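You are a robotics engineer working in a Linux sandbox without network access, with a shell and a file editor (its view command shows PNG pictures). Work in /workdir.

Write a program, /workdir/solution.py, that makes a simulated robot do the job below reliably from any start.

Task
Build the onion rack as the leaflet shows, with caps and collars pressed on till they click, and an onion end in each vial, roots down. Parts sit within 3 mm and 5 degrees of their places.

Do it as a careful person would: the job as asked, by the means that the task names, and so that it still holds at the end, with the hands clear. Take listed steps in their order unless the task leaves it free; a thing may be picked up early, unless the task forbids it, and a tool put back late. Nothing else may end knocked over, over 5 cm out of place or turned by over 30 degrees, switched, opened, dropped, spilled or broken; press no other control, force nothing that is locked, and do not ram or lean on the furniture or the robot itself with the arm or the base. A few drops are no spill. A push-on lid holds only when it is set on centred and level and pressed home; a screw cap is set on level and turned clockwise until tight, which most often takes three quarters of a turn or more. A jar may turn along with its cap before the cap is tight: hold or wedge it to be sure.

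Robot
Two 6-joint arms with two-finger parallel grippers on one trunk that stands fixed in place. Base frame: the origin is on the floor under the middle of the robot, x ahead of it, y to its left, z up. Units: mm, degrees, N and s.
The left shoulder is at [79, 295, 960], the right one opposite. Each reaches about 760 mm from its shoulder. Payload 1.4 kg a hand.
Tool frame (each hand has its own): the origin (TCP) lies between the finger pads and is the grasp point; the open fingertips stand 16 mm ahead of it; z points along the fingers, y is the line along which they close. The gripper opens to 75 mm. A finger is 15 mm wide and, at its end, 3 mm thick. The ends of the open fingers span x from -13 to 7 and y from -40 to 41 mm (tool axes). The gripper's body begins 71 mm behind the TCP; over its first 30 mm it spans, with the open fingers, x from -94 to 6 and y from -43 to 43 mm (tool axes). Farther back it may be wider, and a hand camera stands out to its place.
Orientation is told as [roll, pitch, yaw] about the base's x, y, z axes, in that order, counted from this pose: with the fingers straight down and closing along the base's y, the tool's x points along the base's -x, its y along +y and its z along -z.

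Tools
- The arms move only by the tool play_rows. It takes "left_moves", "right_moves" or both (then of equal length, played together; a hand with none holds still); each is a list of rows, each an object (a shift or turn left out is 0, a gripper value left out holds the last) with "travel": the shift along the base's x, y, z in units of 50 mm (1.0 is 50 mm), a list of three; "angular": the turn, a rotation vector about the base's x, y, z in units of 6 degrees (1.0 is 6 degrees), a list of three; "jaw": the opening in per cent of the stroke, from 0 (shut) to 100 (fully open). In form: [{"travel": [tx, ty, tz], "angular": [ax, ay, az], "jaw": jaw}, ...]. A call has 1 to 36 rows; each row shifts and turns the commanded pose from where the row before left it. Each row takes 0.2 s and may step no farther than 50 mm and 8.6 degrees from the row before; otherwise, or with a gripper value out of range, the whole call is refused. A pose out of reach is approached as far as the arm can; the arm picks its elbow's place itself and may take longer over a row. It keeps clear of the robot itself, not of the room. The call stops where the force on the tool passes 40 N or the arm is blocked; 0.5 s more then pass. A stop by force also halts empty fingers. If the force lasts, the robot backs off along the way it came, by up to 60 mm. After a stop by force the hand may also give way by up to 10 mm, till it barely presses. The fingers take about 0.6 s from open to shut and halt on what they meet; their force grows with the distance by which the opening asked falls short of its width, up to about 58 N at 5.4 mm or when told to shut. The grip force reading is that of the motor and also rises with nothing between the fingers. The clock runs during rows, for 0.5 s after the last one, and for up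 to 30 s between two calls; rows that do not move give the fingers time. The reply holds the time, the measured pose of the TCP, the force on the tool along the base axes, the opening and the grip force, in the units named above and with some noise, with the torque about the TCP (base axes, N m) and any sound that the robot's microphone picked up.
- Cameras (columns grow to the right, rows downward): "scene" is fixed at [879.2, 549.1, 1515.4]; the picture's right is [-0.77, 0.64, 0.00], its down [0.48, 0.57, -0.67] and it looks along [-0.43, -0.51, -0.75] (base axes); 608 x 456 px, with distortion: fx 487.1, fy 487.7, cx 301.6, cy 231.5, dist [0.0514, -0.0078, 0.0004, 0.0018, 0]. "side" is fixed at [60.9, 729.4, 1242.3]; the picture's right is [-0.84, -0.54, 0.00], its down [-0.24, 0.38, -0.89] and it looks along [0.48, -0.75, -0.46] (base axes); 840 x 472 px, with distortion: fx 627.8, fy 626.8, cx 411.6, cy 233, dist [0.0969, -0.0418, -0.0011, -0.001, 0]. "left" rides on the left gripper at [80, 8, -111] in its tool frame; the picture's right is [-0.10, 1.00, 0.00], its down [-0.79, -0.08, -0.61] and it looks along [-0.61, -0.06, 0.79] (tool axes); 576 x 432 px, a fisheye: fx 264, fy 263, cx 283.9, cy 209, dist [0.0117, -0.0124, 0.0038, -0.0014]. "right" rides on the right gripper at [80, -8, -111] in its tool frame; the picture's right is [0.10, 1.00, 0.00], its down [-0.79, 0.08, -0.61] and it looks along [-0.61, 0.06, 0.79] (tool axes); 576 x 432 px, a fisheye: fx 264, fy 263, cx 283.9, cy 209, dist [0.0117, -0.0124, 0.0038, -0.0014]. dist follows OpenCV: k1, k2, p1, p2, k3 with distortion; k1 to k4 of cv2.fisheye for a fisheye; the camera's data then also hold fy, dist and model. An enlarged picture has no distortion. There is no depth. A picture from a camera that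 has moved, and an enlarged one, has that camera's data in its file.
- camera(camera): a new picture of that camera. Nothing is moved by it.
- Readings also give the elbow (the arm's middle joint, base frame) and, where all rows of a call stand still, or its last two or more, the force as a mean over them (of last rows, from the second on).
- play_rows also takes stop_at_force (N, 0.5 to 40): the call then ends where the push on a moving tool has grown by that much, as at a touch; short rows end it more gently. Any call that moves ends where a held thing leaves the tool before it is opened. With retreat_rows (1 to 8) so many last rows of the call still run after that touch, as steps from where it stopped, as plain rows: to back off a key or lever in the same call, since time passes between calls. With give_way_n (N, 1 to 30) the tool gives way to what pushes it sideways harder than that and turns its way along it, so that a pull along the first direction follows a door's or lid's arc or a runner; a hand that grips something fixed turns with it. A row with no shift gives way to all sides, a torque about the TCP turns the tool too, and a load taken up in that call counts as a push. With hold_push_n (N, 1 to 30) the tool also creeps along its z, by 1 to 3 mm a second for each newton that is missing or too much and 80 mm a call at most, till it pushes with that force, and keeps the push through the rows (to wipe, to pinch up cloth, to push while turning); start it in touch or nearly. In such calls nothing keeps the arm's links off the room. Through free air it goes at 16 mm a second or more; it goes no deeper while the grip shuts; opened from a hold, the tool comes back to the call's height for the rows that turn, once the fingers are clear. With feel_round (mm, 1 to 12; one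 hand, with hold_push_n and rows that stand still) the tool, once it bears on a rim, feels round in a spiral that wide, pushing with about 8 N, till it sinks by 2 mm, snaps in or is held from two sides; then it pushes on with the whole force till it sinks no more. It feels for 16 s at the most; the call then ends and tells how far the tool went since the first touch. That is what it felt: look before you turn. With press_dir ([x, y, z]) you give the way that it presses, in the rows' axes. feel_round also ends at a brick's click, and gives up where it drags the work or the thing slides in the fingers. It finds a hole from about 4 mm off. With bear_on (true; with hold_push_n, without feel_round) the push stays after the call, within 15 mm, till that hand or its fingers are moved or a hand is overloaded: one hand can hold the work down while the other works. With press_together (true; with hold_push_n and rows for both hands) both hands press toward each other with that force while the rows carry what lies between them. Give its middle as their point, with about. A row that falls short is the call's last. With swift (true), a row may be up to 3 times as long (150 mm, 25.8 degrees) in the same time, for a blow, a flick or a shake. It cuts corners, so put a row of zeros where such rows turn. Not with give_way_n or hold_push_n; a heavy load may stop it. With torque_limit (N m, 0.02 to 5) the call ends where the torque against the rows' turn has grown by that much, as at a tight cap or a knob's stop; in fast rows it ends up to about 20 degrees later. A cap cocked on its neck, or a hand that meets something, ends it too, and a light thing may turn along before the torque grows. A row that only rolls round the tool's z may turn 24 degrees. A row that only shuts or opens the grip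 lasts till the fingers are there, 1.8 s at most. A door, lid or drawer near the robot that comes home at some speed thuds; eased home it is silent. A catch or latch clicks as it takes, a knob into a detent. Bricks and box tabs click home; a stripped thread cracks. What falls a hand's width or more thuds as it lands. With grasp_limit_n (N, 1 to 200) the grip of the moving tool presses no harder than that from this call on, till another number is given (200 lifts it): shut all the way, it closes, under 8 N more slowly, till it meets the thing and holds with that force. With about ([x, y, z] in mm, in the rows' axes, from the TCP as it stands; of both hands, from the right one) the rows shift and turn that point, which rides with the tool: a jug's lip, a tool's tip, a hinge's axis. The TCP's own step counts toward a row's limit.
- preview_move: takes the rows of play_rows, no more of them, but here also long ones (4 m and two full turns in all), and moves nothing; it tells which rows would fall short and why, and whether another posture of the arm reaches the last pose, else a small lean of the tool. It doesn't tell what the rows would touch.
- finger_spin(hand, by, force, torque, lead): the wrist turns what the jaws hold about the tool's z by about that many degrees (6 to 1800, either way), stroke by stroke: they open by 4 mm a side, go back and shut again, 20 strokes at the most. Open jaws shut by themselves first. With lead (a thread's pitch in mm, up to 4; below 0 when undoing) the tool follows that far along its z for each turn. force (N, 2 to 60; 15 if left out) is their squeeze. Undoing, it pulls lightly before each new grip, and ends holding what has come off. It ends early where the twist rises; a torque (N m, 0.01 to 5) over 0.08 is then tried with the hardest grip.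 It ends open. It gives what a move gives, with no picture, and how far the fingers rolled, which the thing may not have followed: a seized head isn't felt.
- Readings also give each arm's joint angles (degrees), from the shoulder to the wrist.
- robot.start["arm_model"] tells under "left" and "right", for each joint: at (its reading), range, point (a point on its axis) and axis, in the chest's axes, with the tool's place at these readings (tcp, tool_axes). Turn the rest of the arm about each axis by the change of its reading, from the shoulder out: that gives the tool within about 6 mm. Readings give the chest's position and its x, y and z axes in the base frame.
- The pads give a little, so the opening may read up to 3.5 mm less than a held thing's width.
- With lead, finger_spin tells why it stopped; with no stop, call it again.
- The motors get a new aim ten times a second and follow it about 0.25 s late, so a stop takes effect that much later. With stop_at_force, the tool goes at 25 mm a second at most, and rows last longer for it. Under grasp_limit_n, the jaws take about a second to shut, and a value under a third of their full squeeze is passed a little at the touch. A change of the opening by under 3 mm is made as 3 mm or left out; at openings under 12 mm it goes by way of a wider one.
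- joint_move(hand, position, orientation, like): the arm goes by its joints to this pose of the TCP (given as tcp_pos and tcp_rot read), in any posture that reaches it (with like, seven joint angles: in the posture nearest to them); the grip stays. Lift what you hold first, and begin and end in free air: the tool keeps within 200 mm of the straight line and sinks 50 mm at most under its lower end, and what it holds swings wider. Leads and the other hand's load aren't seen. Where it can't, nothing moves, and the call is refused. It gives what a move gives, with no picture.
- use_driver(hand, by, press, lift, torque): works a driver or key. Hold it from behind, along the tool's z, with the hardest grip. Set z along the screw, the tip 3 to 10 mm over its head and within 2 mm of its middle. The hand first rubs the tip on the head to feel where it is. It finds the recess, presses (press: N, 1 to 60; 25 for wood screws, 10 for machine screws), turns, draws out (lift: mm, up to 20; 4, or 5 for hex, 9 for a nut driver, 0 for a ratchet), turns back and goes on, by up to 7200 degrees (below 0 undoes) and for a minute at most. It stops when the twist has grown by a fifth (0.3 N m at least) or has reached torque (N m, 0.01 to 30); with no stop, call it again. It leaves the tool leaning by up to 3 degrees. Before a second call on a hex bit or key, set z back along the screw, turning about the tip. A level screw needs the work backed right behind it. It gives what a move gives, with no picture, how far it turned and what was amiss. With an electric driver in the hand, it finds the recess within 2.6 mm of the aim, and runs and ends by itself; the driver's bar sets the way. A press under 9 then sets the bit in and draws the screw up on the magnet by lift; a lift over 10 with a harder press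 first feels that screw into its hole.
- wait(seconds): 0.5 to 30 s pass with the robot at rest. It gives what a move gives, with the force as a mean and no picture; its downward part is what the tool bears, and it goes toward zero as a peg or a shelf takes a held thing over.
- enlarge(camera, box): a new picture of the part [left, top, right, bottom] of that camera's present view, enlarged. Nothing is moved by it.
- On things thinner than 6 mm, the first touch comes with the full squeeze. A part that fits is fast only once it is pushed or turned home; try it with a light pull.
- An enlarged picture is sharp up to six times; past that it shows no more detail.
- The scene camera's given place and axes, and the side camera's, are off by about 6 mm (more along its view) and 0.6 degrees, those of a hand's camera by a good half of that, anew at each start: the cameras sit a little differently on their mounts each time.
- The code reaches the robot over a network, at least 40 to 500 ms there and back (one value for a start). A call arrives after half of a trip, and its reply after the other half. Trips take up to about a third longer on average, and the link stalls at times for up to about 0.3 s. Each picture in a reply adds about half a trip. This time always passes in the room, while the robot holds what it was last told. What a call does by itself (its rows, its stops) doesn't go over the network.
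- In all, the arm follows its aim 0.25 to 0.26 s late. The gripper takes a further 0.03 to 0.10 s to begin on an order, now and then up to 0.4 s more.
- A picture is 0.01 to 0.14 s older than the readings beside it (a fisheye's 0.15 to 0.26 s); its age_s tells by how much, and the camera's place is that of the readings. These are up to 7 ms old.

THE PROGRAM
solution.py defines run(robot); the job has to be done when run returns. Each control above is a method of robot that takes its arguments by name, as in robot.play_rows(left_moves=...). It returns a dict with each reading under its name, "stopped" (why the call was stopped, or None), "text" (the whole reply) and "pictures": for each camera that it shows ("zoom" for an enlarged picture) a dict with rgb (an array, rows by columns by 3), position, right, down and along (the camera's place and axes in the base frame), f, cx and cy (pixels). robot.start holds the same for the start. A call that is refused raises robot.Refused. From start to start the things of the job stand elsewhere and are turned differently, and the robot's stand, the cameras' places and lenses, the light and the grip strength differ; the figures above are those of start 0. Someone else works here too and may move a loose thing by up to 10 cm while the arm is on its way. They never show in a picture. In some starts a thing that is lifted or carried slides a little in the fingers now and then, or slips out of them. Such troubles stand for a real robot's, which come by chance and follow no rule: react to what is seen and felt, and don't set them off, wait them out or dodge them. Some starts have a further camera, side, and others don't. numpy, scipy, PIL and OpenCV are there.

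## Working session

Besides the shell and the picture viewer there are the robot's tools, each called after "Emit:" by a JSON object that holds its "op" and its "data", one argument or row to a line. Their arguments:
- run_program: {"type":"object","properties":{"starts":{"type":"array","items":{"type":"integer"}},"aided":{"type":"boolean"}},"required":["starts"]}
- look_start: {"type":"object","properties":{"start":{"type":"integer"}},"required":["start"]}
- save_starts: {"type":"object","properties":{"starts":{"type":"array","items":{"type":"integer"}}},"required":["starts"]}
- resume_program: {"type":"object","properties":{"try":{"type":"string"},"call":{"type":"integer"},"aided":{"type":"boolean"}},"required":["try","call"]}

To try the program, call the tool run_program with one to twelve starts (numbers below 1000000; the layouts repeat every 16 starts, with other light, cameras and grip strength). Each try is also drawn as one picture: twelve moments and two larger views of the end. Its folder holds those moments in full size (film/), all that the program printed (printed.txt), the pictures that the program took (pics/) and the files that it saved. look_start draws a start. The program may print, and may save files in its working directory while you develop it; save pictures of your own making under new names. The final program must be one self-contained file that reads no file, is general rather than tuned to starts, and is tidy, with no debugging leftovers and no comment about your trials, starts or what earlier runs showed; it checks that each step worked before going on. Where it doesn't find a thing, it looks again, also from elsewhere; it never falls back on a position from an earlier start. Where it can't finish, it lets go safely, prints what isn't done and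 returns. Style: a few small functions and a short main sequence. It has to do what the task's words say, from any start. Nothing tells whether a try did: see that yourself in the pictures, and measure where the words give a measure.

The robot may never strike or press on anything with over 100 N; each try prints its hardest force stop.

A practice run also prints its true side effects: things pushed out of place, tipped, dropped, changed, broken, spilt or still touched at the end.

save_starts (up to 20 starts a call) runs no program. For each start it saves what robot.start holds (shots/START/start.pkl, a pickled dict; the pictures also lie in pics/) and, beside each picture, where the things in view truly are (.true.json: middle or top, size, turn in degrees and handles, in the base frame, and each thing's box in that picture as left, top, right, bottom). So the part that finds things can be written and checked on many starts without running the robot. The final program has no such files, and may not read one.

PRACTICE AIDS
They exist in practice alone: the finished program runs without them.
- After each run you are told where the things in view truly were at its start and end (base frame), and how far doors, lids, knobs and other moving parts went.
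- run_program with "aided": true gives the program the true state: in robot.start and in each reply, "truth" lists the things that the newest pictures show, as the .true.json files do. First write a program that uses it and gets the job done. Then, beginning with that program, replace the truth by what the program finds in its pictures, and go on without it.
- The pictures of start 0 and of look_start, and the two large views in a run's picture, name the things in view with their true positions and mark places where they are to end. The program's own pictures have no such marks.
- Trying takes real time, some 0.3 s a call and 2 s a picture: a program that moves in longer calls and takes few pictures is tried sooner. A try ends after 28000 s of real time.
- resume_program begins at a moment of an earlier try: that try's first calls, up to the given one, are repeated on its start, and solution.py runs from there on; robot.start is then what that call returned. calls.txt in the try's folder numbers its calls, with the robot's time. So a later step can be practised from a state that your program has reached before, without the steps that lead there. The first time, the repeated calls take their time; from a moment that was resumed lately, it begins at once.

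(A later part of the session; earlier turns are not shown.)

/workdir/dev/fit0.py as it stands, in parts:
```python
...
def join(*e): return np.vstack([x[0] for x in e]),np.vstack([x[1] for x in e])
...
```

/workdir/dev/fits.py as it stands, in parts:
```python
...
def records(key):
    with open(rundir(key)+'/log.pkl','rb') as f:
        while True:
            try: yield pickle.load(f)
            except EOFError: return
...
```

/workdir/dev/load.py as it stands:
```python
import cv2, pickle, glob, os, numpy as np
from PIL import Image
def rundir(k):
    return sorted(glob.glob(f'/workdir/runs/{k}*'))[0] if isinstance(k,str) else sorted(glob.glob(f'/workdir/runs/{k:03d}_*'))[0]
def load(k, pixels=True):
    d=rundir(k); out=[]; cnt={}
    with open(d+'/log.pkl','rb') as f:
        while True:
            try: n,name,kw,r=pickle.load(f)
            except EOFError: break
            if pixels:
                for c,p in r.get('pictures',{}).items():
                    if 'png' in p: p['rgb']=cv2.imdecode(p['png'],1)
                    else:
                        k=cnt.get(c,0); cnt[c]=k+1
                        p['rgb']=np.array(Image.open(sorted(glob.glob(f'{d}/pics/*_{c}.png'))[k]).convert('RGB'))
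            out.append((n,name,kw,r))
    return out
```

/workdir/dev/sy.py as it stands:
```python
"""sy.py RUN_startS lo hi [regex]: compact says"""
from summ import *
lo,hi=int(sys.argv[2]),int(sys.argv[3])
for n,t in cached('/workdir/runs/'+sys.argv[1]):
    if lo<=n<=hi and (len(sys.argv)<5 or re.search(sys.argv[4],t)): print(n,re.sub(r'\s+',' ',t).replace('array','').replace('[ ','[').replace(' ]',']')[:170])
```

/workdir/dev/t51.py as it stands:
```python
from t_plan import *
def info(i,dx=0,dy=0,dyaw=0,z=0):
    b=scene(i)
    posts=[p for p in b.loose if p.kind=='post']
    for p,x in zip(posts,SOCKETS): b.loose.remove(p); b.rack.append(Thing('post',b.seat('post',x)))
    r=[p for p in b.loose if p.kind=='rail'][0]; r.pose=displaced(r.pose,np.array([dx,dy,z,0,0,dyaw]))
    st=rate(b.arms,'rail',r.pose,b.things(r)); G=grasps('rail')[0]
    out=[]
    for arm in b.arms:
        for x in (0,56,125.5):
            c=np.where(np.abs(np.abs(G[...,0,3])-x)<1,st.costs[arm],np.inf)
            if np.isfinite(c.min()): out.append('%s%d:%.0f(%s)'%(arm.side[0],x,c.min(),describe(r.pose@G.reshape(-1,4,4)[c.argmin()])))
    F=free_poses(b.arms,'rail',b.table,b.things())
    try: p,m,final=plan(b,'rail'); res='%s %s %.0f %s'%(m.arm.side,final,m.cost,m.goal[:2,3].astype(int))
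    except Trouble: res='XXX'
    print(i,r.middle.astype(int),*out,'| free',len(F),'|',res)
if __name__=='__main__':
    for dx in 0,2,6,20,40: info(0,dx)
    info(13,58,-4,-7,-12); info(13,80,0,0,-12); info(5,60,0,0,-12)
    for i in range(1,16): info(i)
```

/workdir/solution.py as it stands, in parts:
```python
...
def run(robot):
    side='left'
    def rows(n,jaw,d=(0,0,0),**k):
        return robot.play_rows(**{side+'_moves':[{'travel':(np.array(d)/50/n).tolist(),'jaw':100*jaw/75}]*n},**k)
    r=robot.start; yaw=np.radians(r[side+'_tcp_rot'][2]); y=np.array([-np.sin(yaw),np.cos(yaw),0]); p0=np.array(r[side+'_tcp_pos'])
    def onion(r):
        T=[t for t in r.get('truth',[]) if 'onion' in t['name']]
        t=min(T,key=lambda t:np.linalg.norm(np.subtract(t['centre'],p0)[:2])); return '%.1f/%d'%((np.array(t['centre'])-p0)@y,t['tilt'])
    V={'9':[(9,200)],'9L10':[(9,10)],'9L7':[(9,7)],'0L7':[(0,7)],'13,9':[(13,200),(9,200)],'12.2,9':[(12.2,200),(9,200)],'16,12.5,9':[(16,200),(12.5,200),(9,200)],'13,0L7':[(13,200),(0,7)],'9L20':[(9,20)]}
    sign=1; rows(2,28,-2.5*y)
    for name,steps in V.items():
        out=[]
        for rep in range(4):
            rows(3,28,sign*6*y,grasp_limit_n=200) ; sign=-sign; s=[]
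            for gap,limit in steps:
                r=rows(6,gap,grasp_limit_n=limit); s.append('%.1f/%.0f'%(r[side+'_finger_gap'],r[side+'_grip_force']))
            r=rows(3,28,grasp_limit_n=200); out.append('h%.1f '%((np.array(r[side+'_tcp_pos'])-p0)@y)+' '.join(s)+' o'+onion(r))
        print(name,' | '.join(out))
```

```bash
cd /workdir && cat src/4_arm.py
```

```text
# ---------------------------------------------------------------- the arms

UPPER, FORE, WRIST = 264.0, np.array([245.0, 0, 60]), 74.0
TOOL = turn('y', 90) @ shift(44, 0, 166.3)
LIMITS = np.array([[-100, -45, 0, -88, -88, -118], [100, 100, 150, 88, 88, 118]])
# How far each motor trails its command, and each link its motor.
FRICTION = np.array([0.18, 0.62, 0.33, 0.25, 0.34, 0.36])
PLAY = np.array([0.13, 0, 0, 0, 0.07, 0.07])
SAG = np.array([[0, 0.54, 0, 0, 0, 0], [0, 0.46, 0.28, 0, 0, 0], [0, 0.2, 0.12, 1, 0, 0]])
STIFFNESS = np.array([80.0, 80, 80, 10, 10, 10])
FULL_GAP = 75.0
FINGERTIP = np.array([6.0, 1.5, 16.0])
# A finger's corners as (x, distance from its pad, z) in tool axes.
FINGER = np.array([(x, y, z) for x, thick, z in [(6.5, 2.5, 16), (-6.5, 2.5, 16), (7, 6, -10), (-29, 6, -10),
                                                 (7, 23, -52), (-60, 16, -38), (7, 23, -62), (-98, 23, -50)]
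                   for y in (0, thick)])


def hand_pieces(gap):
    """The corners of the two fingers and of the gripper's body in tool axes."""
    fingers = [(FINGER + [0, gap / 2, 0]) * [1, side, 1] for side in (-1, 1)]
    half = max(45, gap / 2 + 25)
    return fingers + [np.array([(x, y, z) for x in (8, -98) for y in np.linspace(-half, half, 7) for z in (-58, -88)])]


def forward(q):
    """The tool's pose, seen from the shoulder's foot, for the joint angles."""
    a, b, c, d, e, f = np.moveaxis(q, -1, 0)
    return (turn('z', a) @ shift(20, 0, 0) @ turn('y', b) @ shift(0, 0, UPPER) @ turn('y', c - 90) @ shift(FORE)
            @ turn('y', d) @ shift(WRIST, 0, 0) @ turn('z', e) @ turn('x', f) @ TOOL)


def inverse(pose):
    """The joint angles for tool poses, or as near as the arm reaches, and how far they are inside its limits."""
    hand = pose @ inv(TOOL)
    a = np.degrees(np.arctan2(hand[..., 1, 3], hand[..., 0, 3]))
    hand = turn('z', -a) @ hand
    pitch = np.arctan2(-hand[..., 2, 0], hand[..., 0, 0])
    e, f = np.degrees([np.arcsin(np.clip(hand[..., 1, 0], -1, 1)), np.arctan2(-hand[..., 1, 2], hand[..., 1, 1])])
    out, up = hand[..., 0, 3] - 20 - WRIST * np.cos(pitch), hand[..., 2, 3] + WRIST * np.sin(pitch)
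    fore = norm(FORE)
    beyond = np.maximum(np.hypot(out, up) - (UPPER + fore - 1.5), 0)
    span = np.hypot(out, up) - beyond
    bend = np.degrees(np.arccos(np.clip((span ** 2 - UPPER ** 2 - fore ** 2) / (2 * UPPER * fore), -1, 1)))
    lean = np.arccos(np.clip((UPPER ** 2 + span ** 2 - fore ** 2) / (2 * UPPER * span), -1, 1))
    b, c = np.degrees(np.arctan2(out, up) - lean), bend + np.degrees(np.arctan2(FORE[2], FORE[0]))
    d = np.degrees(pitch) - (b + c - 90)
    q = np.stack([a, b, c, d, e, f], -1)
    return q, np.minimum(bend - 5 - beyond, np.minimum(q - LIMITS[0], LIMITS[1] - q).min(-1))


def sag(q):
    """How far the links hang below their motors."""
    upper, fore, hand = np.sin(np.radians(np.moveaxis(np.cumsum(q[..., 1:4], -1) - [0, 14, 0], -1, 0)))
    return np.stack([upper, fore, hand], -1) @ SAG


class Arm:
    """One arm with its gripper and camera. Its poses are true ones: the readings, corrected by the calibration."""

    def __init__(self, robot, side):
        self.robot, self.side, self.sign = robot, side, 1 if side == 'left' else -1
        self.reply, self.jaw, self.load, self.clicks, self.mishaps = robot.start, 100.0, None, 0, []
        joints = np.array(self.reply['arm_model'][side]['point']) + self.reply['chest position']
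        self.foot = self.shoulder = shift(*joints[0, :2], joints[1, 2])
        self.zero, self.flex, self.offset = np.zeros(6), np.eye(4), twist([0, 0, 0, 0, -1, 0])
        self.mount = self.given_mount = inv(self.reading) @ View(self.reply['pictures'][side]).pose
        self.q, self.brightest, self.source = self.joints(self.reading), 0, None
        self.restart()

    @property
    def reading(self):
        roll, pitch, yaw = self.reply[self.side + '_tcp_rot']
        spin = turn('z', yaw) @ turn('y', pitch) @ turn('x', roll) @ turn('y', 180)
        return shift(self.reply[self.side + '_tcp_pos']) @ spin

    @property
    def gap(self):
        return self.reply[self.side + '_finger_gap']

    @property
    def grips(self):
        """Whether there is something between the fingers."""
        return self.gap > 3 and self.reply[self.side + '_grip_force'] > 0.8

    @property
    def pose(self):
        return self.true(self.q)

    @property
    def held(self):
        """The part in the hand, where it is now."""
        return self.load.moved(self.pose)

    def joints(self, reading):
        return inverse(inv(self.shoulder) @ reading)[0]

    def origin(self, links):
        """Where the arm seems to stand. The readings are offset to make up for the joints' mean error, but this fades
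        as the elbow straightens."""
        bend = np.maximum(links[..., 2] - 13.8, 0)
        outward = (turn('z', links[..., 0]) @ turn('y', links[..., 1] + bend / 2))[..., :3, 2]
        share = np.minimum(33 * np.sin(np.radians(bend / 2)) / (np.abs(outward @ self.offset[:3, 3]) + 1e-9), 1)
        return self.foot @ (np.eye(4) + share[..., None, None] * (self.offset - np.eye(4)))

    def true(self, q):
        links = q + self.zero + sag(q + self.zero)
        return self.origin(links) @ forward(links) @ self.flex

    def solve(self, pose):
        links = np.array([0, 0, 90, 0, 0, 0])
        for _ in range(4):
            links, slack = inverse(inv(self.origin(links)) @ pose @ inv(self.flex))
        return links - sag(links - sag(links)) - self.zero, slack

    def restart(self):
        """Takes the arm to be commanded to where it stands, as it is after a stop."""
        self.aim, self.target, self.lag, self.way = self.reading, self.q, np.zeros(6), np.zeros(6)

    def play(self, path, gap=None, **options):
        """Sends the arm through joint angles, a row each, and tells whether it got through without a stop."""
        rows = []
        self.jaw = self.jaw if gap is None else float(np.clip(100 * gap / FULL_GAP, 0, 100))
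        for q in path:
            self.way, self.target = np.clip(self.way + (q - self.target) / 0.06, -1, 1), q
            aim = self.shoulder @ forward(q + self.lag + (FRICTION + PLAY) * self.way)
            step, self.aim = gap_between(self.aim, aim), aim
            count = int(max(norm(step[:3]) / 48, norm(step[3:]) / 8.3)) + 1
            step = step / count / [50, 50, 50, 6, 6, 6]
            rows += count * [{'travel': step[:3].tolist(), 'angular': step[3:].tolist(), 'jaw': self.jaw}]
        for first in range(0, len(rows), 36):
            self.reply = self.robot.play_rows(**{self.side + '_moves': rows[first:first + 36]}, **options)
            self.clicks += any(word in str(self.reply.get('heard')) for word in ('snap', 'click'))
            motors = self.joints(self.reading)
            self.q = np.clip(self.q, motors - PLAY, motors + PLAY)
            stopped = self.reply['stopped'] or 'short by' in self.reply['text']
            if stopped:
                self.restart()
            if self.load and (not self.grips or 'left the tool' in str(self.reply['stopped'])):
                kind, self.load = self.load.kind, None
                raise Trouble(f'the {kind} slipped out of the fingers')
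            if stopped:
                return False
        return True

    def route(self, start, end, pace, straight):
        """Joint angles from one pose to another, about pace mm apart, easing in and out."""
        step = gap_between(start, end)
        count = int(max(norm(step[:3]), norm(step[3:]) * 5) / pace * 1.5) + 1
        shares = (1 - np.cos(np.linspace(0, np.pi, count + 1)[1:])) / 2
        if straight:
            return self.solve(np.array([displaced(start, share * step) for share in shares]))[0]
        return np.outer(1 - shares, self.solve(start)[0]) + np.outer(shares, self.solve(end)[0])

    def glide(self, pose, pace=40.0, straight=True, **options):
        path = self.route(self.true(self.target), pose, pace, straight)
        return self.play([*path, path[-1], path[-1]], **options)

    def bear(self, steps, point):
        """Goes through steps, each a pose, the force to push with there through a point of the tool, and its rows."""
        path = [self.target]
        for pose, force, rows in steps:
            q = self.solve(pose)[0]
            spots = carry(self.true(q + 0.01 * np.vstack([np.zeros(6), np.eye(6)])), [point])[:, 0]
            torque = np.degrees((spots[1:] - spots[0]) / 0.01 @ force) / 1000
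            path += list(np.linspace(path[-1], q + np.degrees(torque / STIFFNESS), rows + 1)[1:])
        return self.play([*path[1:], path[-1]])

    def relax(self):
        """Stops pushing, and stays where the arm is."""
        rows = int(np.abs(self.target - self.q).max() / 2) + 2
        self.play(np.linspace(self.target, self.q, rows + 1)[1:])

    def rest(self):
        """Learns by how much the arm, hanging free, is off its target."""
        self.lag, self.target = self.lag + self.target - self.q, self.q

    def descend(self, pose, heights):
        """Comes down over a pose through free air by stages, each of which corrects the error of the one before."""
        for height in heights:
            self.rest()
            self.glide(raised(pose, height), 10)

    def view(self, picture):
        """Makes a view of this hand's picture, with the true camera pose and the hand masked."""
        view = View(picture)
        view.q = self.joints(view.pose @ inv(self.given_mount)) + self.q - self.joints(self.reading)
        view.pose = self.true(view.q) @ self.mount
        for piece in hand_pieces(self.gap):
            view.cover(carry(view.pose @ inv(self.mount), piece))
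        return view

    def look(self, points=None, margin=12):
        """Takes a wide picture, or an enlarged one round the points."""
        if points is None:
            return self.view(self.robot.camera(camera=self.side)['pictures'][self.side])
        wide = View(self.robot.start['pictures'][self.side])
        wide.pose = self.pose @ self.mount
        pixels, size = wide.project(points), np.array(wide.rgb.shape[1::-1])
        half = np.clip(np.ptp(pixels, axis=0).max() / 2 + margin, 50, 170)
        centre = np.clip((pixels.min(0) + pixels.max(0)) / 2, half, size - half)
        box = [int(edge) for edge in (*(centre - half), *(centre + half))]
        return self.view(self.robot.enlarge(camera=self.side, box=box)['pictures']['zoom'])

    def find_fingertips(self):
        """Corrects the camera's place on the hand from where it sees the two open fingertips. Each call adds a picture
        with another background, and only the fingers stay dark in all of them."""
        tips = np.array([(FINGERTIP + [0, FULL_GAP / 2, 0]) * [1, side, 1] for side in (-1, 1)])
        self.mount = self.given_mount
        view = self.look(carry(self.pose, tips), 25)
        view.pose = self.mount
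        self.brightest = np.maximum(self.brightest, ndimage.gaussian_filter(view.rgb.max(2).astype(float), 0.8))
        seen = []
        for u, v in view.project(tips).astype(int):
            half = int(0.085 * view.focal[0])
            left, top = max(u - half, 0), max(v - half, 0)
            patch = self.brightest[top:v + half, left:u + half]
            labels, _ = ndimage.label(patch < np.percentile(patch, [3, 60]) @ [0.6, 0.4])
            rows, columns = np.nonzero(labels == np.bincount(labels[-1], labels[-1] > 0).argmax())
            seen.append([left + columns[rows <= rows.min() + 0.004 * view.focal[0]].mean(), top + rows.min() - 0.5])
        fit = least_squares(lambda x: (view.project(tips + x) - seen).ravel(), np.zeros(3))
        if np.abs(fit.fun).max() > 0.007 * view.focal[0] or norm(fit.x) > 20:
            return False
        self.mount = shift(-fit.x) @ self.given_mount
        return True

    def calibrate(self, sightings, base):
        """Fits the arm's errors to sightings of the base, each the joint angles and the camera's pose as seen from the
        base. Returns where this arm finds the base, starting from a rough pose."""
        q, seen = (np.array(column) for column in zip(*sightings))
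        usual = inverse(tool_pose([(x, self.sign * y, -130) for x in (250, 400) for y in (-250, 50)], 0, 0))[0]
        spread = np.array([[0.8, 0.4, 0.4, 3, 3, 3], [1.5, 1.5, 1.5, 0.4, 0.4, 0.4], [15, 15, 15, 0.3, 0.3, 1],
                           [60, 60, 0.5, 0.01, 0.01, 15]])

        def adopt(x):
            self.zero, flex, offset, move = x.reshape(4, 6) * spread
            self.flex, self.offset = twist(flex), twist(offset - [0, 0, 0, 0, 1, 0])
            return displaced(base, move)

        def misfit(x):
            errors = [gap_between(a, b) for a, b in zip(adopt(x) @ seen, self.true(q) @ self.mount)]
            strays = (self.true(usual) - self.shoulder @ forward(usual))[:, :3, 3]
            return np.r_[(errors / np.repeat([1.2, 0.2], 3)).ravel(), strays.ravel() / 4, x]

        return adopt(least_squares(misfit, np.zeros(24), loss='soft_l1').x)
```

```bash
cd /workdir; cd dev; python3 sy.py 035_start174 330 460 'grasp_limit' | head -30
```

```text
(no output)
```

```bash
cd /workdir && cat src/5_plan.py; head -5 runs/035_start174/calls.txt; sed -n 455,460p runs/035_start174/calls.txt | cut -c1-250
```

```text
# ---------------------------------------------------------------- planning grasps and ways

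Grip = namedtuple('Grip', 'gap shut headings holds')
ROUND, SQUARE = np.arange(0, 360, 10)[:, None], np.arange(0, 360, 10).reshape(4, 9)
OBLONG = np.array([[82, 90, 98], [262, 270, 278]])
WEBS = [(0, 28.5, 0), (-56, 28.5, 2), (56, 28.5, 2), (-125.5, 55, 30), (125.5, 55, 30)]
# The fingers close from gap to shut: all the way on hard parts, only a little under its width on an onion. Headings in
# one column are alike by the part's symmetry. A hold is x and z in the part, x and z in the tool, the part's width
# there and what speaks against it. The rail is held by a web beside one of its wide holes, deep or by the fingertips.
GRIPS = {
    'post': Grip(42, 0, SQUARE, [(0, 49, 0, 7, 26, 0), (0, 49, 0, 12, 26, 2), (0, 71, 0, 8, 12, 11)]),
    'rail': Grip(50, 0, OBLONG, [(x, 12, -3, 3.8, width, cost) for x, width, cost in WEBS]
                 + [(x, 12, -2, 8.3, width - 4, cost + 2) for x, width, cost in WEBS]),
    'cap': Grip(40, 0, ROUND, [(0, 13, 0, 8, 24, 0), (0, 14, 0, 12, 24, 1), (0, 14.5, -5, 14, 24, 4)]),
    'vial': Grip(46, 0, ROUND, [(0, 79, 0, 8, 32, 0), (0, 84, 0, 8, 32, 1.5)]),
    'collar': Grip(48, 0, ROUND, [(0, 15, 0, 8, 34, 0), (0, 16, 0, 12, 34, 2)]),
    'onion': Grip(28, 9, ROUND, [(0, 72, 0, z, 11, cost) for z, cost in ((9, 0), (11.5, 0.5), (13, 1), (14, 2))]),
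}
PITCHES = np.r_[-120:121:3, 55]  # at 55, the camera just clears the table beside a cap


def hand_balls(gap):
    """Balls, each (x, y, z, radius) in tool axes, that fill the hand and its camera."""
    balls = [(88, y, -120, 14) for y in (-10, 10)] + [(x, 0, -123, 9) for x in (25, 45, 65)]
    balls += [(x, y, -72, 19) for x in (-84, -57, -31, -5) for y in (-32, 0, 32)]
    balls += [(-43, 0, z, radius) for z, radius in ((-105, 38), (-140, 38), (-190, 52))]
    for z, back, radius in (14.7, 6.5, 1.3), (8, 13, 1.8), (0, 20, 2.5), (-10, 29, 4), (-22, 40, 7), (-44, 85, 13):
        for x in np.linspace(6.5 - radius, radius - back, 3 + int(back / 20)):
            balls += [(x, side * (gap / 2 + radius), z, radius) for side in (-1, 1)]
    return np.array(balls, float)


def room(poses, balls, things):
    """How far each ball, at each pose, is from the table and the things."""
    centres = carry(poses, balls[:, :3])
    distance = centres[..., 2] - TABLE
    for thing in things:
        distance = np.minimum(distance, thing.distance(centres))
    return distance - balls[:, 3]


@lru_cache
def grasps(kind):
    """The tool poses, in a part's axes, that hold it, and what speaks against each; both as [symmetry, grasp]."""
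    grip, poses, costs = GRIPS[kind], [], []
    for x, z, side, depth, width, cost in grip.holds:
        poses.append(tool_pose([x, 0, z], grip.headings[..., None], PITCHES) @ shift(-side, 0, -depth))
        balls = hand_balls(width + 0.5)
        fouled = (Thing(kind, np.eye(4)).distance(carry(poses[-1], balls[:, :3])) < balls[:, 3]).any(-1)
        if kind == 'rail':
            slant = np.maximum(PITCHES - 24, 0) / 8
            poses[-1][0] = shift(np.outer(-1 - 0.9 * slant, Y)) @ poses[-1][0]
            poses[-1][1] = turn('z', 180) @ poses[-1][0]
            fouled[:] = np.abs(PITCHES - 27) > 27
            cost = cost + slant ** 2 + 4 * (grip.headings[..., None] % 90 > 0)
        costs.append(np.where(fouled, np.inf, cost))
    count = len(grip.headings)
    return np.stack(poses, 2).reshape(count, -1, 4, 4), np.stack(costs, 2).reshape(count, -1)


def strain(arm, poses, gap, things):
    """What speaks against tool poses: joints near their limits, a leaning hand, things that are close by or that block
    the camera's view, and a likeness to poses at which something went wrong."""
    costs = np.full(len(poses), np.inf)
    usable = np.flatnonzero((inverse(inv(arm.foot) @ poses)[1] > -30) & (poses[:, 2, 2] < 0.3))
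    q, slack = arm.solve(poses[usable])
    slack = np.minimum(slack, arm.solve(raised(poses[usable], 40))[1] + 6)
    usable, q, slack = (values[slack > 0] for values in (usable, q, slack))
    poses = poses[usable]
    free = room(poses, hand_balls(gap), things)
    eyes, spots = (raised(poses, 25) @ arm.mount)[:, :3, 3], carry(poses, [8 * Z])[:, 0]
    unlike = [(((poses - pose) / [0.3, 0.3, 0.3, 40]) ** 2).sum((1, 2)) for pose in arm.mishaps]
    costs[usable] = (np.where(free.min(-1) > 0.5, 0.5 * np.exp(-np.maximum(free, 0) / 4).sum(-1), np.inf)
                     + 6 * np.exp(-slack / 8) + 20 * (slack < 2) + (q[:, 4] / 50) ** 2 + (q[:, 5] / 70) ** 2
                     + ((poses[:, 2, 0] + 0.25) / 0.5) ** 2 + 10 * np.maximum(poses[:, 2, 2] + 0.3, 0)
                     + 30 * np.any([thing.hides(eyes, spots, 1) for thing in things], 0)
                     + 6 * np.exp(np.negative(unlike)).sum(0))
    return costs


Stop = namedtuple('Stop', 'pose costs')
Move = namedtuple('Move', 'cost arm grasp goal')


def rate(arms, kind, pose, things):
    """A part's pose with what each grasp would cost each arm there. A hand that leans back does not see the foot of
    an upright part."""
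    poses, costs = grasps(kind)
    costs = costs + 30 * (poses[..., 2, 0] > 0.3) * (not lies(kind, pose))
    usable = np.isfinite(costs)
    near = [thing for thing in things if thing.distance(pose[None, :3, 3])[0] < 330]
    rated = {arm: costs.copy() for arm in arms}
    for arm in arms:
        rated[arm][usable] += strain(arm, pose @ poses[usable], GRIPS[kind].gap, near)
    return Stop(pose, rated)


def best_move(kind, start, end):
    """The best arm and grasp to take a part from one stop to another, and the goal turned to suit that grasp."""
    moves = []
    for arm in start.costs:
        first, second = start.costs[arm], end.costs[arm]
        total = first.min(0) + second.min(0)
        k = total.argmin()
        poses = grasps(kind)[0][:, k]
        grasp = poses[first[:, k].argmin()]
        moves.append(Move(total[k], arm, grasp, end.pose @ poses[second[:, k].argmin()] @ inv(grasp)))
    return min(moves, key=lambda move: move.cost)


def free_poses(arms, kind, lying, table, things):
    """Poses just over the table, in easy reach and well clear of everything, at which a part can be put down."""
    cells = grid((150, 800), (-720, 560), 5, TABLE + 4)
    clear = np.min([thing.distance(cells) for thing in things] + [-table.distance(cells) - 10], 0)
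    spots = cells[6:90:3, ::3].reshape(-1, 3) - 4 * Z
    poses = []
    for yaw in range(0, 360, 30) if lying else {'rail': range(0, 180, 20), 'post': range(0, 90, 30)}.get(kind, [0]):
        points = spots[:, None] + Thing(kind, resting(kind, yaw, lying)).skin
        space = sample(clear, (points - cells[0, 0])[..., 1::-1] / 5).min(1)
        for arm in arms:
            merit = np.minimum(space, 55) - 0.1 * np.abs(norm(spots[:, :2] - arm.foot[:2, 3], axis=1) - 380)
            merit[space < 12] = -np.inf
            for _ in range(3):
                if np.isfinite(merit.max()):
                    spot = spots[merit.argmax()]
                    poses.append(shift(spot + 3 * Z) @ resting(kind, yaw, lying))
                    merit[norm(spots - spot, axis=1) < 70] = -np.inf
    return poses


def bulk(arm):
    """Balls in tool axes that fill the hand, as wide as it is or will be, and its load."""
    balls = hand_balls(max(arm.gap, arm.jaw * FULL_GAP / 100))
    return np.vstack([balls, np.pad(arm.load.skin, ((0, 0), (0, 1)))]) if arm.load else balls


def travel(arm, pose, things):
    """Takes the hand, with its load, up, over the things and down to a pose."""
    balls, start = bulk(arm), arm.true(arm.target)

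    def way(height, straight, paces):
        above = [raised(end, max(0, height - room(end, balls, []).min())) for end in (start, pose)]
        legs = zip((start, *above), (*above, pose), paces, (True, straight, True))
        return np.clip(np.vstack([arm.route(*leg) for leg in legs]), *(LIMITS - arm.lag))

    def shortfall(path):
        poses = arm.true(path)
        free = room(poses, balls, things).min(1)
        wanted = [free[end] + 0.25 * norm(poses[:, :2, 3] - poses[end, :2, 3], axis=1) for end in (0, -1)]
        jump = np.abs(np.diff(path, axis=0)).max()
        return max(0, (np.minimum(np.minimum(*wanted), 20) - free).max() - 1) + 100 * (jump > 8)

    best = (np.inf,)
    for height, straight in product(range(100, 300, 20), (False, True)):
        best = min(best, (shortfall(way(height, straight, (8, 8, 8))), height, straight))
        if best[0] == 0:
            break
    path = way(*best[1:], (25, 40, 25))
    if not arm.play([*path, path[-1], path[-1]]) and norm(gap_between(arm.pose, pose)) > 25:
        raise Trouble(f'the {arm.side} arm was stopped on its way')
    arm.rest()


def park(arm, things):
    pose = tool_pose([270, arm.sign * 380, 1000], 0, 0)
    if norm(gap_between(arm.pose, pose)) > 30:
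        travel(arm, pose, things)
1 2.2 s play_rows
2 4.4 s play_rows
3 4.5 s enlarge
4 4.7 s camera
5 8.4 s play_rows
455 833.1 s play_rows
456 834.4 s play_rows
457 836.1 s play_rows
458 837.6 s play_rows
459 839.8 s play_rows
460 839.9 s enlarge
```

```bash
cd /workdir && sed -i "s/^    V=.*/    V={'0L5':[(0,5)],'0L7':[(0,7)],'0L9':[(0,9)],'0L12':[(0,12)],'0L7b':[(0,7)],'0L3':[(0,3)]}/; s/for rep in range(4)/for rep in range(6)/" solution.py && cat solution.py | sed -n 9,20p; cd dev; sed -n 1,40p t78.py
```

```text
        t=min(T,key=lambda t:np.linalg.norm(np.subtract(t['centre'],p0)[:2])); return '%.1f/%d'%((np.array(t['centre'])-p0)@y,t['tilt'])
    V={'0L5':[(0,5)],'0L7':[(0,7)],'0L9':[(0,9)],'0L12':[(0,12)],'0L7b':[(0,7)],'0L3':[(0,3)]}
    sign=1; rows(2,28,-2.5*y)
    for name,steps in V.items():
        out=[]
        for rep in range(6):
            rows(3,28,sign*6*y,grasp_limit_n=200) ; sign=-sign; s=[]
            for gap,limit in steps:
                r=rows(6,gap,grasp_limit_n=limit); s.append('%.1f/%.0f'%(r[side+'_finger_gap'],r[side+'_grip_force']))
            r=rows(3,28,grasp_limit_n=200); out.append('h%.1f '%((np.array(r[side+'_tcp_pos'])-p0)@y)+' '.join(s)+' o'+onion(r))
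        print(name,' | '.join(out))
from t51 import *
from fits import records
import os,re,collections
shown=0
for key in sorted(os.listdir('/workdir/runs')):
    if not re.match(sys.argv[1],key): continue
    o=[]
    for n,name,kw,r in records(key):
        if name=='play_rows':
            side='left' if 'left_moves' in kw else 'right'
            if 'grasp_limit_n' in kw and (kw[side+'_moves'][0]['jaw']>0 or kw['grasp_limit_n']<40):
                o.append('%s%s%.1f/%.0f'%('^' if r[side+'_tcp_pos'][2]>840 else '',side[0],r[side+'_finger_gap'],r[side+'_grip_force']))
                if r[side+'_grip_force']>50 and not shown: shown=1; print(kw[side+'_moves'][0],len(kw[side+'_moves']),kw['grasp_limit_n'],r.get('text','')[:500])
    print(key[:3],key[-3:],*o)
```

Emit:
{"op": "resume_program", "data": {
  "try": "035_start174",
  "call": 456,
  "aided": true
}}

```text
start 174: the program ran to its end; ended at 1034 s after 109 calls; force stops 0; side effects: none; picture: runs/037_start174/film.png
truly, at the start (base frame, mm): slate base middle [462.0, -95.0, 754.0], turned 95.0 degrees; square post middle [527.0, 219.0, 780.0], turned -2.0 degrees; square post middle [368.0, 40.0, 780.0], turned 171.0 degrees; vial rail middle [638.0, -103.0, 758.0], turned -89.0 degrees; growing vial middle [356.0, 309.0, 784.0], turned 100.0 degrees; green onion end middle [524.0, -336.0, 759.0], turned -124.0 degrees; growing vial middle [335.0, 125.0, 784.0], turned -64.0 degrees; green onion end middle [502.0, -370.0, 759.0], turned -124.0 degrees; growing vial middle [385.0, 247.0, 784.0], turned -82.0 degrees; green onion end middle [479.0, -403.0, 759.0], turned -124.0 degrees; growing vial middle [497.0, 124.0, 784.0], turned -168.0 degrees; green onion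 end middle [457.0, -436.0, 759.0], turned -124.0 degrees; post cap middle [544.0, 115.0, 749.0], turned 90.0 degrees; post cap middle [635.0, 148.0, 749.0], turned 133.0 degrees; vial collar middle [349.0, -241.0, 749.0], turned 19.0 degrees; vial collar middle [325.0, -486.0, 749.0], turned 158.0 degrees
truly, at the end (base frame, mm): slate base middle [462.0, -95.0, 754.0], turned 95.0 degrees; square post middle [450.0, 36.0, 794.0], turned 5.0 degrees; square post middle [475.0, -227.0, 794.0], turned 95.0 degrees; vial rail middle [462.0, -96.0, 818.0], turned -85.0 degrees; growing vial middle [470.0, -179.0, 798.0], turned 26.0 degrees; green onion end middle [471.0, -178.0, 826.0], turned -42.0 degrees; growing vial middle [465.0, -123.0, 798.0], turned -96.0 degrees; green onion end middle [460.0, -65.0, 826.0], turned -133.0 degrees; growing vial middle [460.0, -67.0, 798.0], turned -126.0 degrees; green onion end middle [466.0, -121.0, 826.0], turned -137.0 degrees; growing vial middle [454.0, -12.0, 798.0], turned 171.0 degrees; green onion end middle [453.0, -14.0, 826.0], turned -119.0 degrees; post cap middle [475.0, -227.0, 833.0], turned 35.0 degrees; post cap middle [450.0, 36.0, 833.0], turned 120.0 degrees; vial collar middle [465.0, -123.0, 845.0], turned 34.0 degrees; vial collar middle [470.0, -179.0, 845.0], turned -161.0 degrees
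0L5 h1.7 9.7/9 o-10.2/0 | h-1.2 9.7/9 o-10.9/0 | h0.9 9.7/9 o-10.9/0 | h-2.7 9.7/9 o-10.9/1 | h0.2 9.4/26 o-13.1/1 | h-2.2 9.7/8 o-13.1/1
0L7 h0.8 9.4/8 o-12.4/0 | h-1.7 9.4/9 o-12.4/0 | h1.3 9.4/9 o-11.7/0 | h-1.5 9.4/9 o-11.7/0 | h1.1 9.4/9 o-11.7/0 | h-1.8 9.4/9 o-12.4/0
0L9 h0.9 9.0/30 o-11.7/0 | h-1.7 9.7/7 o-12.4/0 | h0.9 9.4/13 o-12.4/0 | h-1.7 9.0/30 o-12.4/0 | h2.2 9.7/7 o-9.5/0 | h-0.4 9.7/10 o-10.3/0
0L12 h2.0 9.0/30 o-10.3/0 | h-1.1 9.4/25 o-10.9/0 | h1.5 9.4/26 o-10.9/0 | h-1.6 9.4/26 o-11.7/0 | h1.0 9.4/26 o-11.7/0 | h-1.8 9.0/32 o-11.7/0
0L7b h3.0 9.7/8 o-8.9/0 | h-1.3 9.7/9 o-10.3/0 | h2.2 9.7/9 o-10.3/0 | h-1.3 9.7/7 o-10.3/0 | h1.4 9.7/11 o-9.6/1 | h-0.8 9.7/9 o-11.0/0
0L3 h1.8 10.1/3 o-11.0/0 | h-1.9 9.7/7 o-11.0/0 | h0.8 9.7/7 o-11.0/0 | h-2.3 9.7/7 o-12.4/0 | h0.9 9.7/7 o-12.4/0 | h-2.1 10.1/3 o-12.4/0
```

```bash
cd /workdir/dev && export OMP_NUM_THREADS=1 OPENBLAS_NUM_THREADS=1; timeout 500 python3 t78.py '0(17|18|19|20|21)' 2>&1 | cut -c1-260 | tail -30; echo; timeout 200 python3 t78.py '03[45]' | cut -c1-260 | tail -20
```

```text
017 t39
018 t37
019 t40 r10.5/7 r9.9/23 r9.9/26 r10.2/7 l9.9/21 r10.5/6 r9.9/23 r10.5/4 r10.5/7 l10.2/6
019 t41 r10.1/7 r9.8/32 r10.5/7 r10.5/7 r10.5/4 r9.8/27
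019 t42 r12.6/7 r10.0/20 r20.4/6 r12.2/7 r10.7/3 r10.4/7
019 t43 r10.3/7 r9.8/25 r10.3/7 r10.1/21 r13.9/6 r13.7/7 r10.1/21
019 t44 r10.9/3 r10.7/4 r10.2/7 r10.4/7
019 t45 r10.2/6 r9.9/25 l10.2/8 r10.5/6 l9.9/24 l9.9/22 l9.9/23 r9.9/18 l9.9/23
019 t46 r9.6/26 r10.4/6 r10.4/6 r10.4/5
019 t47 r10.3/6 r9.9/22 r10.4/4 r9.9/22 r10.4/7 l9.9/22
{'travel': [0.0, 0.0, 0.0], 'angular': [0.0, 0.0, 0.0], 'jaw': 13.066666666666668} 4 200 clock: 176.6
left_tcp_pos: [267.7, 379.6, 995.6]
left_tcp_rot: [0.2, 0.1, -1.6]
left_ft_force: [0.4, -0.1, -0.4]
left_mean force: [0.08, 0.22, 0.25]
left_torque: [0.04, -0.01, 0.0]
left_finger_gap: 75.1
left_grip_force: 0.1
left_joint angles: [-17.2, -1.8, 0.0, 102.9, 79.0, 90.2, -18.8]
left_elbow: [71.0, 303.0, 1224.0]
right_tcp_pos: [590.5, -341.8, 767.7]
right_tcp_rot: [-1.1, -22.9, -0.9]
right_ft_force: [1.2, -0.5, -0.7]
right_mean force: [-1.02, -0.11, 2.09]
right_torque: [-0.02, -0.01, -0.
020 t40 r10.2/7 r28.2/0 r10.2/9 r28.2/0 r9.9/26 r27.9/0 r10.2/7 r28.2/0 r10.2/9 r28.2/0 r10.5/2 r9.5/51 r27.5/0 r10.5/6 r28.6/0 r9.9/26 r27.9/0 r9.9/27 r27.9/0 r10.2/6 r28.2/0 r10.5/2
020 t43 r9.6/53 r27.6/0 r9.6/55 r27.6/0 r10.3/7 r28.3/0 r10.1/9 r28.3/0 r10.1/10 r28.3/0 r10.6/2 r9.6/53 r27.6/0 r9.8/29 r27.8/0 r9.8/28 r27.8/0 r9.8/28 r27.8/0 r10.3/6 r28.3/0 r10.6/2
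021 t41 r10.1/11 r28.0/0 r10.1/11 r26.9/0 r10.1/11 r26.2/0 r10.1/11 r28.3/0 r10.1/11 r27.3/0 r10.1/11 r26.2/0 r9.8/33 r27.6/0 r10.1/15 r26.9/0 r10.1/17 r25.9/0 r9.8/29 r27.6/0 r10.1/8 r27.3/0 r10.1/20 r25.9/0 r9.8/30 r27.6/0 r9.8/30 r26.9/0 r10.1/15 r26.2/0 r9
021 t44 r9.9/11 r28.0/0 r9.9/11 r27.0/0 r9.9/12 r25.9/0 r9.9/12 r28.0/0 r9.9/12 r27.0/0 r9.9/12 r25.9/0 r9.8/33 r27.7/0 r9.6/34 r26.6/0 r9.6/35 r25.6/0 r10.2/6 r28.3/0 r10.1/9 r27.0/0 r9.8/21 r25.8/0 r9.8/29 r27.7/0 r9.9/15 r26.9/0 r10.2/9 r26.2/0 r9.8/20 r27.
021 t46 r10.4/6 r28.1/0 r10.4/9 r27.4/0 r10.4/10 r26.3/0 r10.4/10 r28.1/0 r10.4/10 r27.4/0 r10.4/10 r26.3/0 r10.4/10 r28.1/0 r10.4/10 r27.4/0 r10.4/10 r26.3/0 r10.0/27 r27.8/0 r10.4/7 r27.4/0 r10.4/7 r26.3/0 r10.4/12 r28.1/0 r10.0/27 r27.0/0 r10.4/11 r26.3/0 r
Traceback (most recent call last):
  File "/workdir/dev/t78.py", line 8, in <module>
    for n,name,kw,r in records(key):
                       ~~~~~~~^^^^^
  File "/workdir/dev/fits.py", line 6, in records
    with open(rundir(key)+'/log.pkl','rb') as f:
         ~~~~^^^^^^^^^^^^^^^^^^^^^^^^^^^^^
FileNotFoundError: [Errno 2] No such file or directory: '/workdir/runs/034_start161/log.pkl'
```

```bash
cd /workdir/dev && export OMP_NUM_THREADS=1 OPENBLAS_NUM_THREADS=1; cat > t79.py <<'E'
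from t51 import *
from fits import records
for key in sys.argv[1:]:
    o=[]
    for n,name,kw,r in records(key):
        if name=='play_rows':
            side='left' if 'left_moves' in kw else 'right'
            if 'grasp_limit_n' in kw and (kw[side+'_moves'][0]['jaw']>0 or kw['grasp_limit_n']<40):
                o.append('%d:%s%s z%.0f %.1f/%.0f'%(n,'^' if r[side+'_tcp_pos'][2]>840 else '',side[0],r[side+'_tcp_pos'][2],r[side+'_finger_gap'],r[side+'_grip_force']))
    print(key,*o,sep=' | ')
E
timeout 300 python3 t79.py 035_start174 035_start172 035_start177 035_start181
```

```text
035_start174 | 369:r z766 10.4/11 | 391:r z766 10.1/28 | 413:r z771 10.1/12 | 435:r z770 10.4/12 | 457:^l z876 8.6/56 | 464:^l z881 10.1/2 | 471:^l z878 8.6/56 | 480:^l z873 8.6/56 | 487:^l z879 9.7/26 | 494:^l z874 8.6/56 | 503:^l z874 8.6/56 | 515:^r z878 9.7/6 | 524:^r z876 9.0/56 | 531:^r z876 8.6/56 | 538:^r z877 9.0/57
035_start172 | 383:r z767 10.2/14 | 405:r z768 10.6/11 | 427:r z768 10.6/11 | 449:r z767 10.6/10 | 471:^l z879 9.9/6 | 478:^l z885 8.6/60 | 487:^l z887 10.2/1 | 494:^l z887 9.2/7 | 503:^l z886 9.6/5 | 515:^r z877 9.6/6
035_start177 | 348:r z764 10.4/14 | 370:r z765 10.4/11 | 392:r z766 10.5/10 | 414:r z766 10.5/9 | 438:^l z880 8.8/59 | 445:^l z880 8.8/59 | 461:^r z883 9.7/5 | 468:^r z883 8.8/59 | 479:^r z883 8.8/59 | 486:^r z883 8.8/59
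035_start181 | 374:r z766 10.4/8 | 390:r z761 10.4/8 | 412:r z768 10.2/9 | 428:r z761 10.4/12 | 480:r z770 10.1/10 | 496:r z762 10.2/13 | 518:r z766 10.2/10 | 534:r z762 10.4/12 | 567:^l z871 9.4/8 | 574:^l z874 9.8/4 | 581:^l z871 8.8/60 | 588:^l z872 8.6/60 | 599:^l z872 9.0/28 | 608:^l z869 8.6/60 | 618:^r z871 9.6/7 | 625:^r z874 9.9/0 | 636:^r z874 9.0/60 | 643:^r z874 9.0/60
```

```bash
cd /workdir/dev && export OMP_NUM_THREADS=1 OPENBLAS_NUM_THREADS=1; timeout 550 python3 t78.py '0(28|29|32)' 2>&1 | grep -E '^0' | cut -c1-200
```

```text
028 104 r9.6/26 r10.1/28 r10.4/11 r10.4/10 l9.9/26 r10.4/9 l10.1/26 r10.1/10 r10.4/11
028 105 r10.0/29 r10.3/13 r10.4/11 r10.1/30
028 106 r10.4/9 r10.4/8 r10.7/9 r10.7/8
028 107
028 108 r10.1/29 r10.4/12 r10.4/10 r10.4/9
028 110 r10.4/10 r10.5/10 r10.5/8 r10.5/8
028 111 r10.0/24 r10.4/10 r10.0/8 r10.4/10 l10.0/24
028 113 r10.2/27 r10.4/12 r10.3/11 r10.4/10
028 125 r10.4/12 r10.1/8 r10.4/11 l10.1/26 r10.4/10 l10.1/26
028 128 r10.5/12 r10.1/10 r10.1/10 r10.1/9 r10.1/12
028 144 r9.8/30 r9.8/28 r9.8/29 r10.1/4
028 t96
029 107 r10.0/27 r10.4/13 r10.4/11 r10.4/9
029 114 r10.0/28 r10.2/12 r10.4/12 r10.4/10 l10.2/29
029 115 r9.7/27 l10.3/10 r9.9/30 l10.3/10 r9.9/29 l10.3/10 r9.9/26 l10.3/10
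029 116 r10.4/11 r10.5/11 r9.9/28 r10.0/26
029 117
029 118 r10.4/8 r10.4/10 r10.4/9 r10.4/9
029 119 r10.0/28 r10.0/27 r8.2/0 r10.3/11 r10.0/28
029 120 r9.9/27 r9.9/27 r9.9/26 r9.9/26 r10.1/12 l10.4/11 r10.4/10 l10.4/8
029 121 r10.0/31 r10.0/30 r10.0/27 r10.4/13
029 122 r10.6/8 r10.6/9 r10.6/8 r10.6/8
029 124 r10.3/12 r10.3/10 r10.3/10 r10.3/11
029 t96 r10.1/9 r10.3/12 r10.3/10 r9.8/7
032 129 r10.3/13 r10.5/11 r10.2/29 r10.3/13
032 130
032 131 r10.3/13 l10.3/11 r10.2/10 l10.3/13 r10.1/11 l10.4/11 r10.2/12 l10.3/10
032 132 r10.3/10 r10.3/9 r10.3/10 r10.1/26
032 133 r9.8/30 r10.1/29 r10.1/29 r10.1/30 r10.1/29 r10.1/30 r10.1/13 r10.3/12
032 134 r10.3/28 r10.4/11 r10.4/10 r10.3/8
032 135 r10.3/10 r10.3/9 r10.6/10 r10.3/8
032 137 r9.9/30 r9.9/30 r10.3/28 r10.3/14
032 139 r9.9/29 r10.4/13 r10.4/9 r10.4/10
032 141 r10.4/10 r10.2/8 r10.2/9 l9.9/26 r10.4/10 l10.2/11
032 142 r10.3/10 r10.3/11 r10.3/9 r10.3/8
032 160
```

```bash
cd /workdir && cat > solution.py <<'E'
import numpy as np
def run(robot):
    side='right'
    def rows(n,jaw,d=(0,0,0),**k):
        return robot.play_rows(**{side+'_moves':[{'travel':(np.array(d)/50/n).tolist(),'jaw':100*jaw/75}]*n},**k)
    r=robot.start; yaw=np.radians(r[side+'_tcp_rot'][2]); y=np.array([-np.sin(yaw),np.cos(yaw),0]); p0=np.array(r[side+'_tcp_pos'])
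    V={'0L3,0L8':[(0,3),(0,8)],'0L5,0L8':[(0,5),(0,8)],'0L4,0L7,0L10':[(0,4),(0,7),(0,10)],'9,0L8':[(9,200),(0,8)]}
    sign=1; rows(2,28,-3*y)
    for name,steps in V.items():
        out=[]
        for rep in range(6):
            rows(3,28,sign*7*y,grasp_limit_n=200) ; sign=-sign; s=[]
            for gap,limit in steps:
                r=rows(6,gap,grasp_limit_n=limit); s.append('%.1f/%.0f'%(r[side+'_finger_gap'],r[side+'_grip_force']))
            r=rows(3,28,grasp_limit_n=200); out.append('h%.1f '%((np.array(r[side+'_tcp_pos'])-p0)@y)+' '.join(s))
        print(name,' | '.join(out))
E
```

```text
(no output)
```

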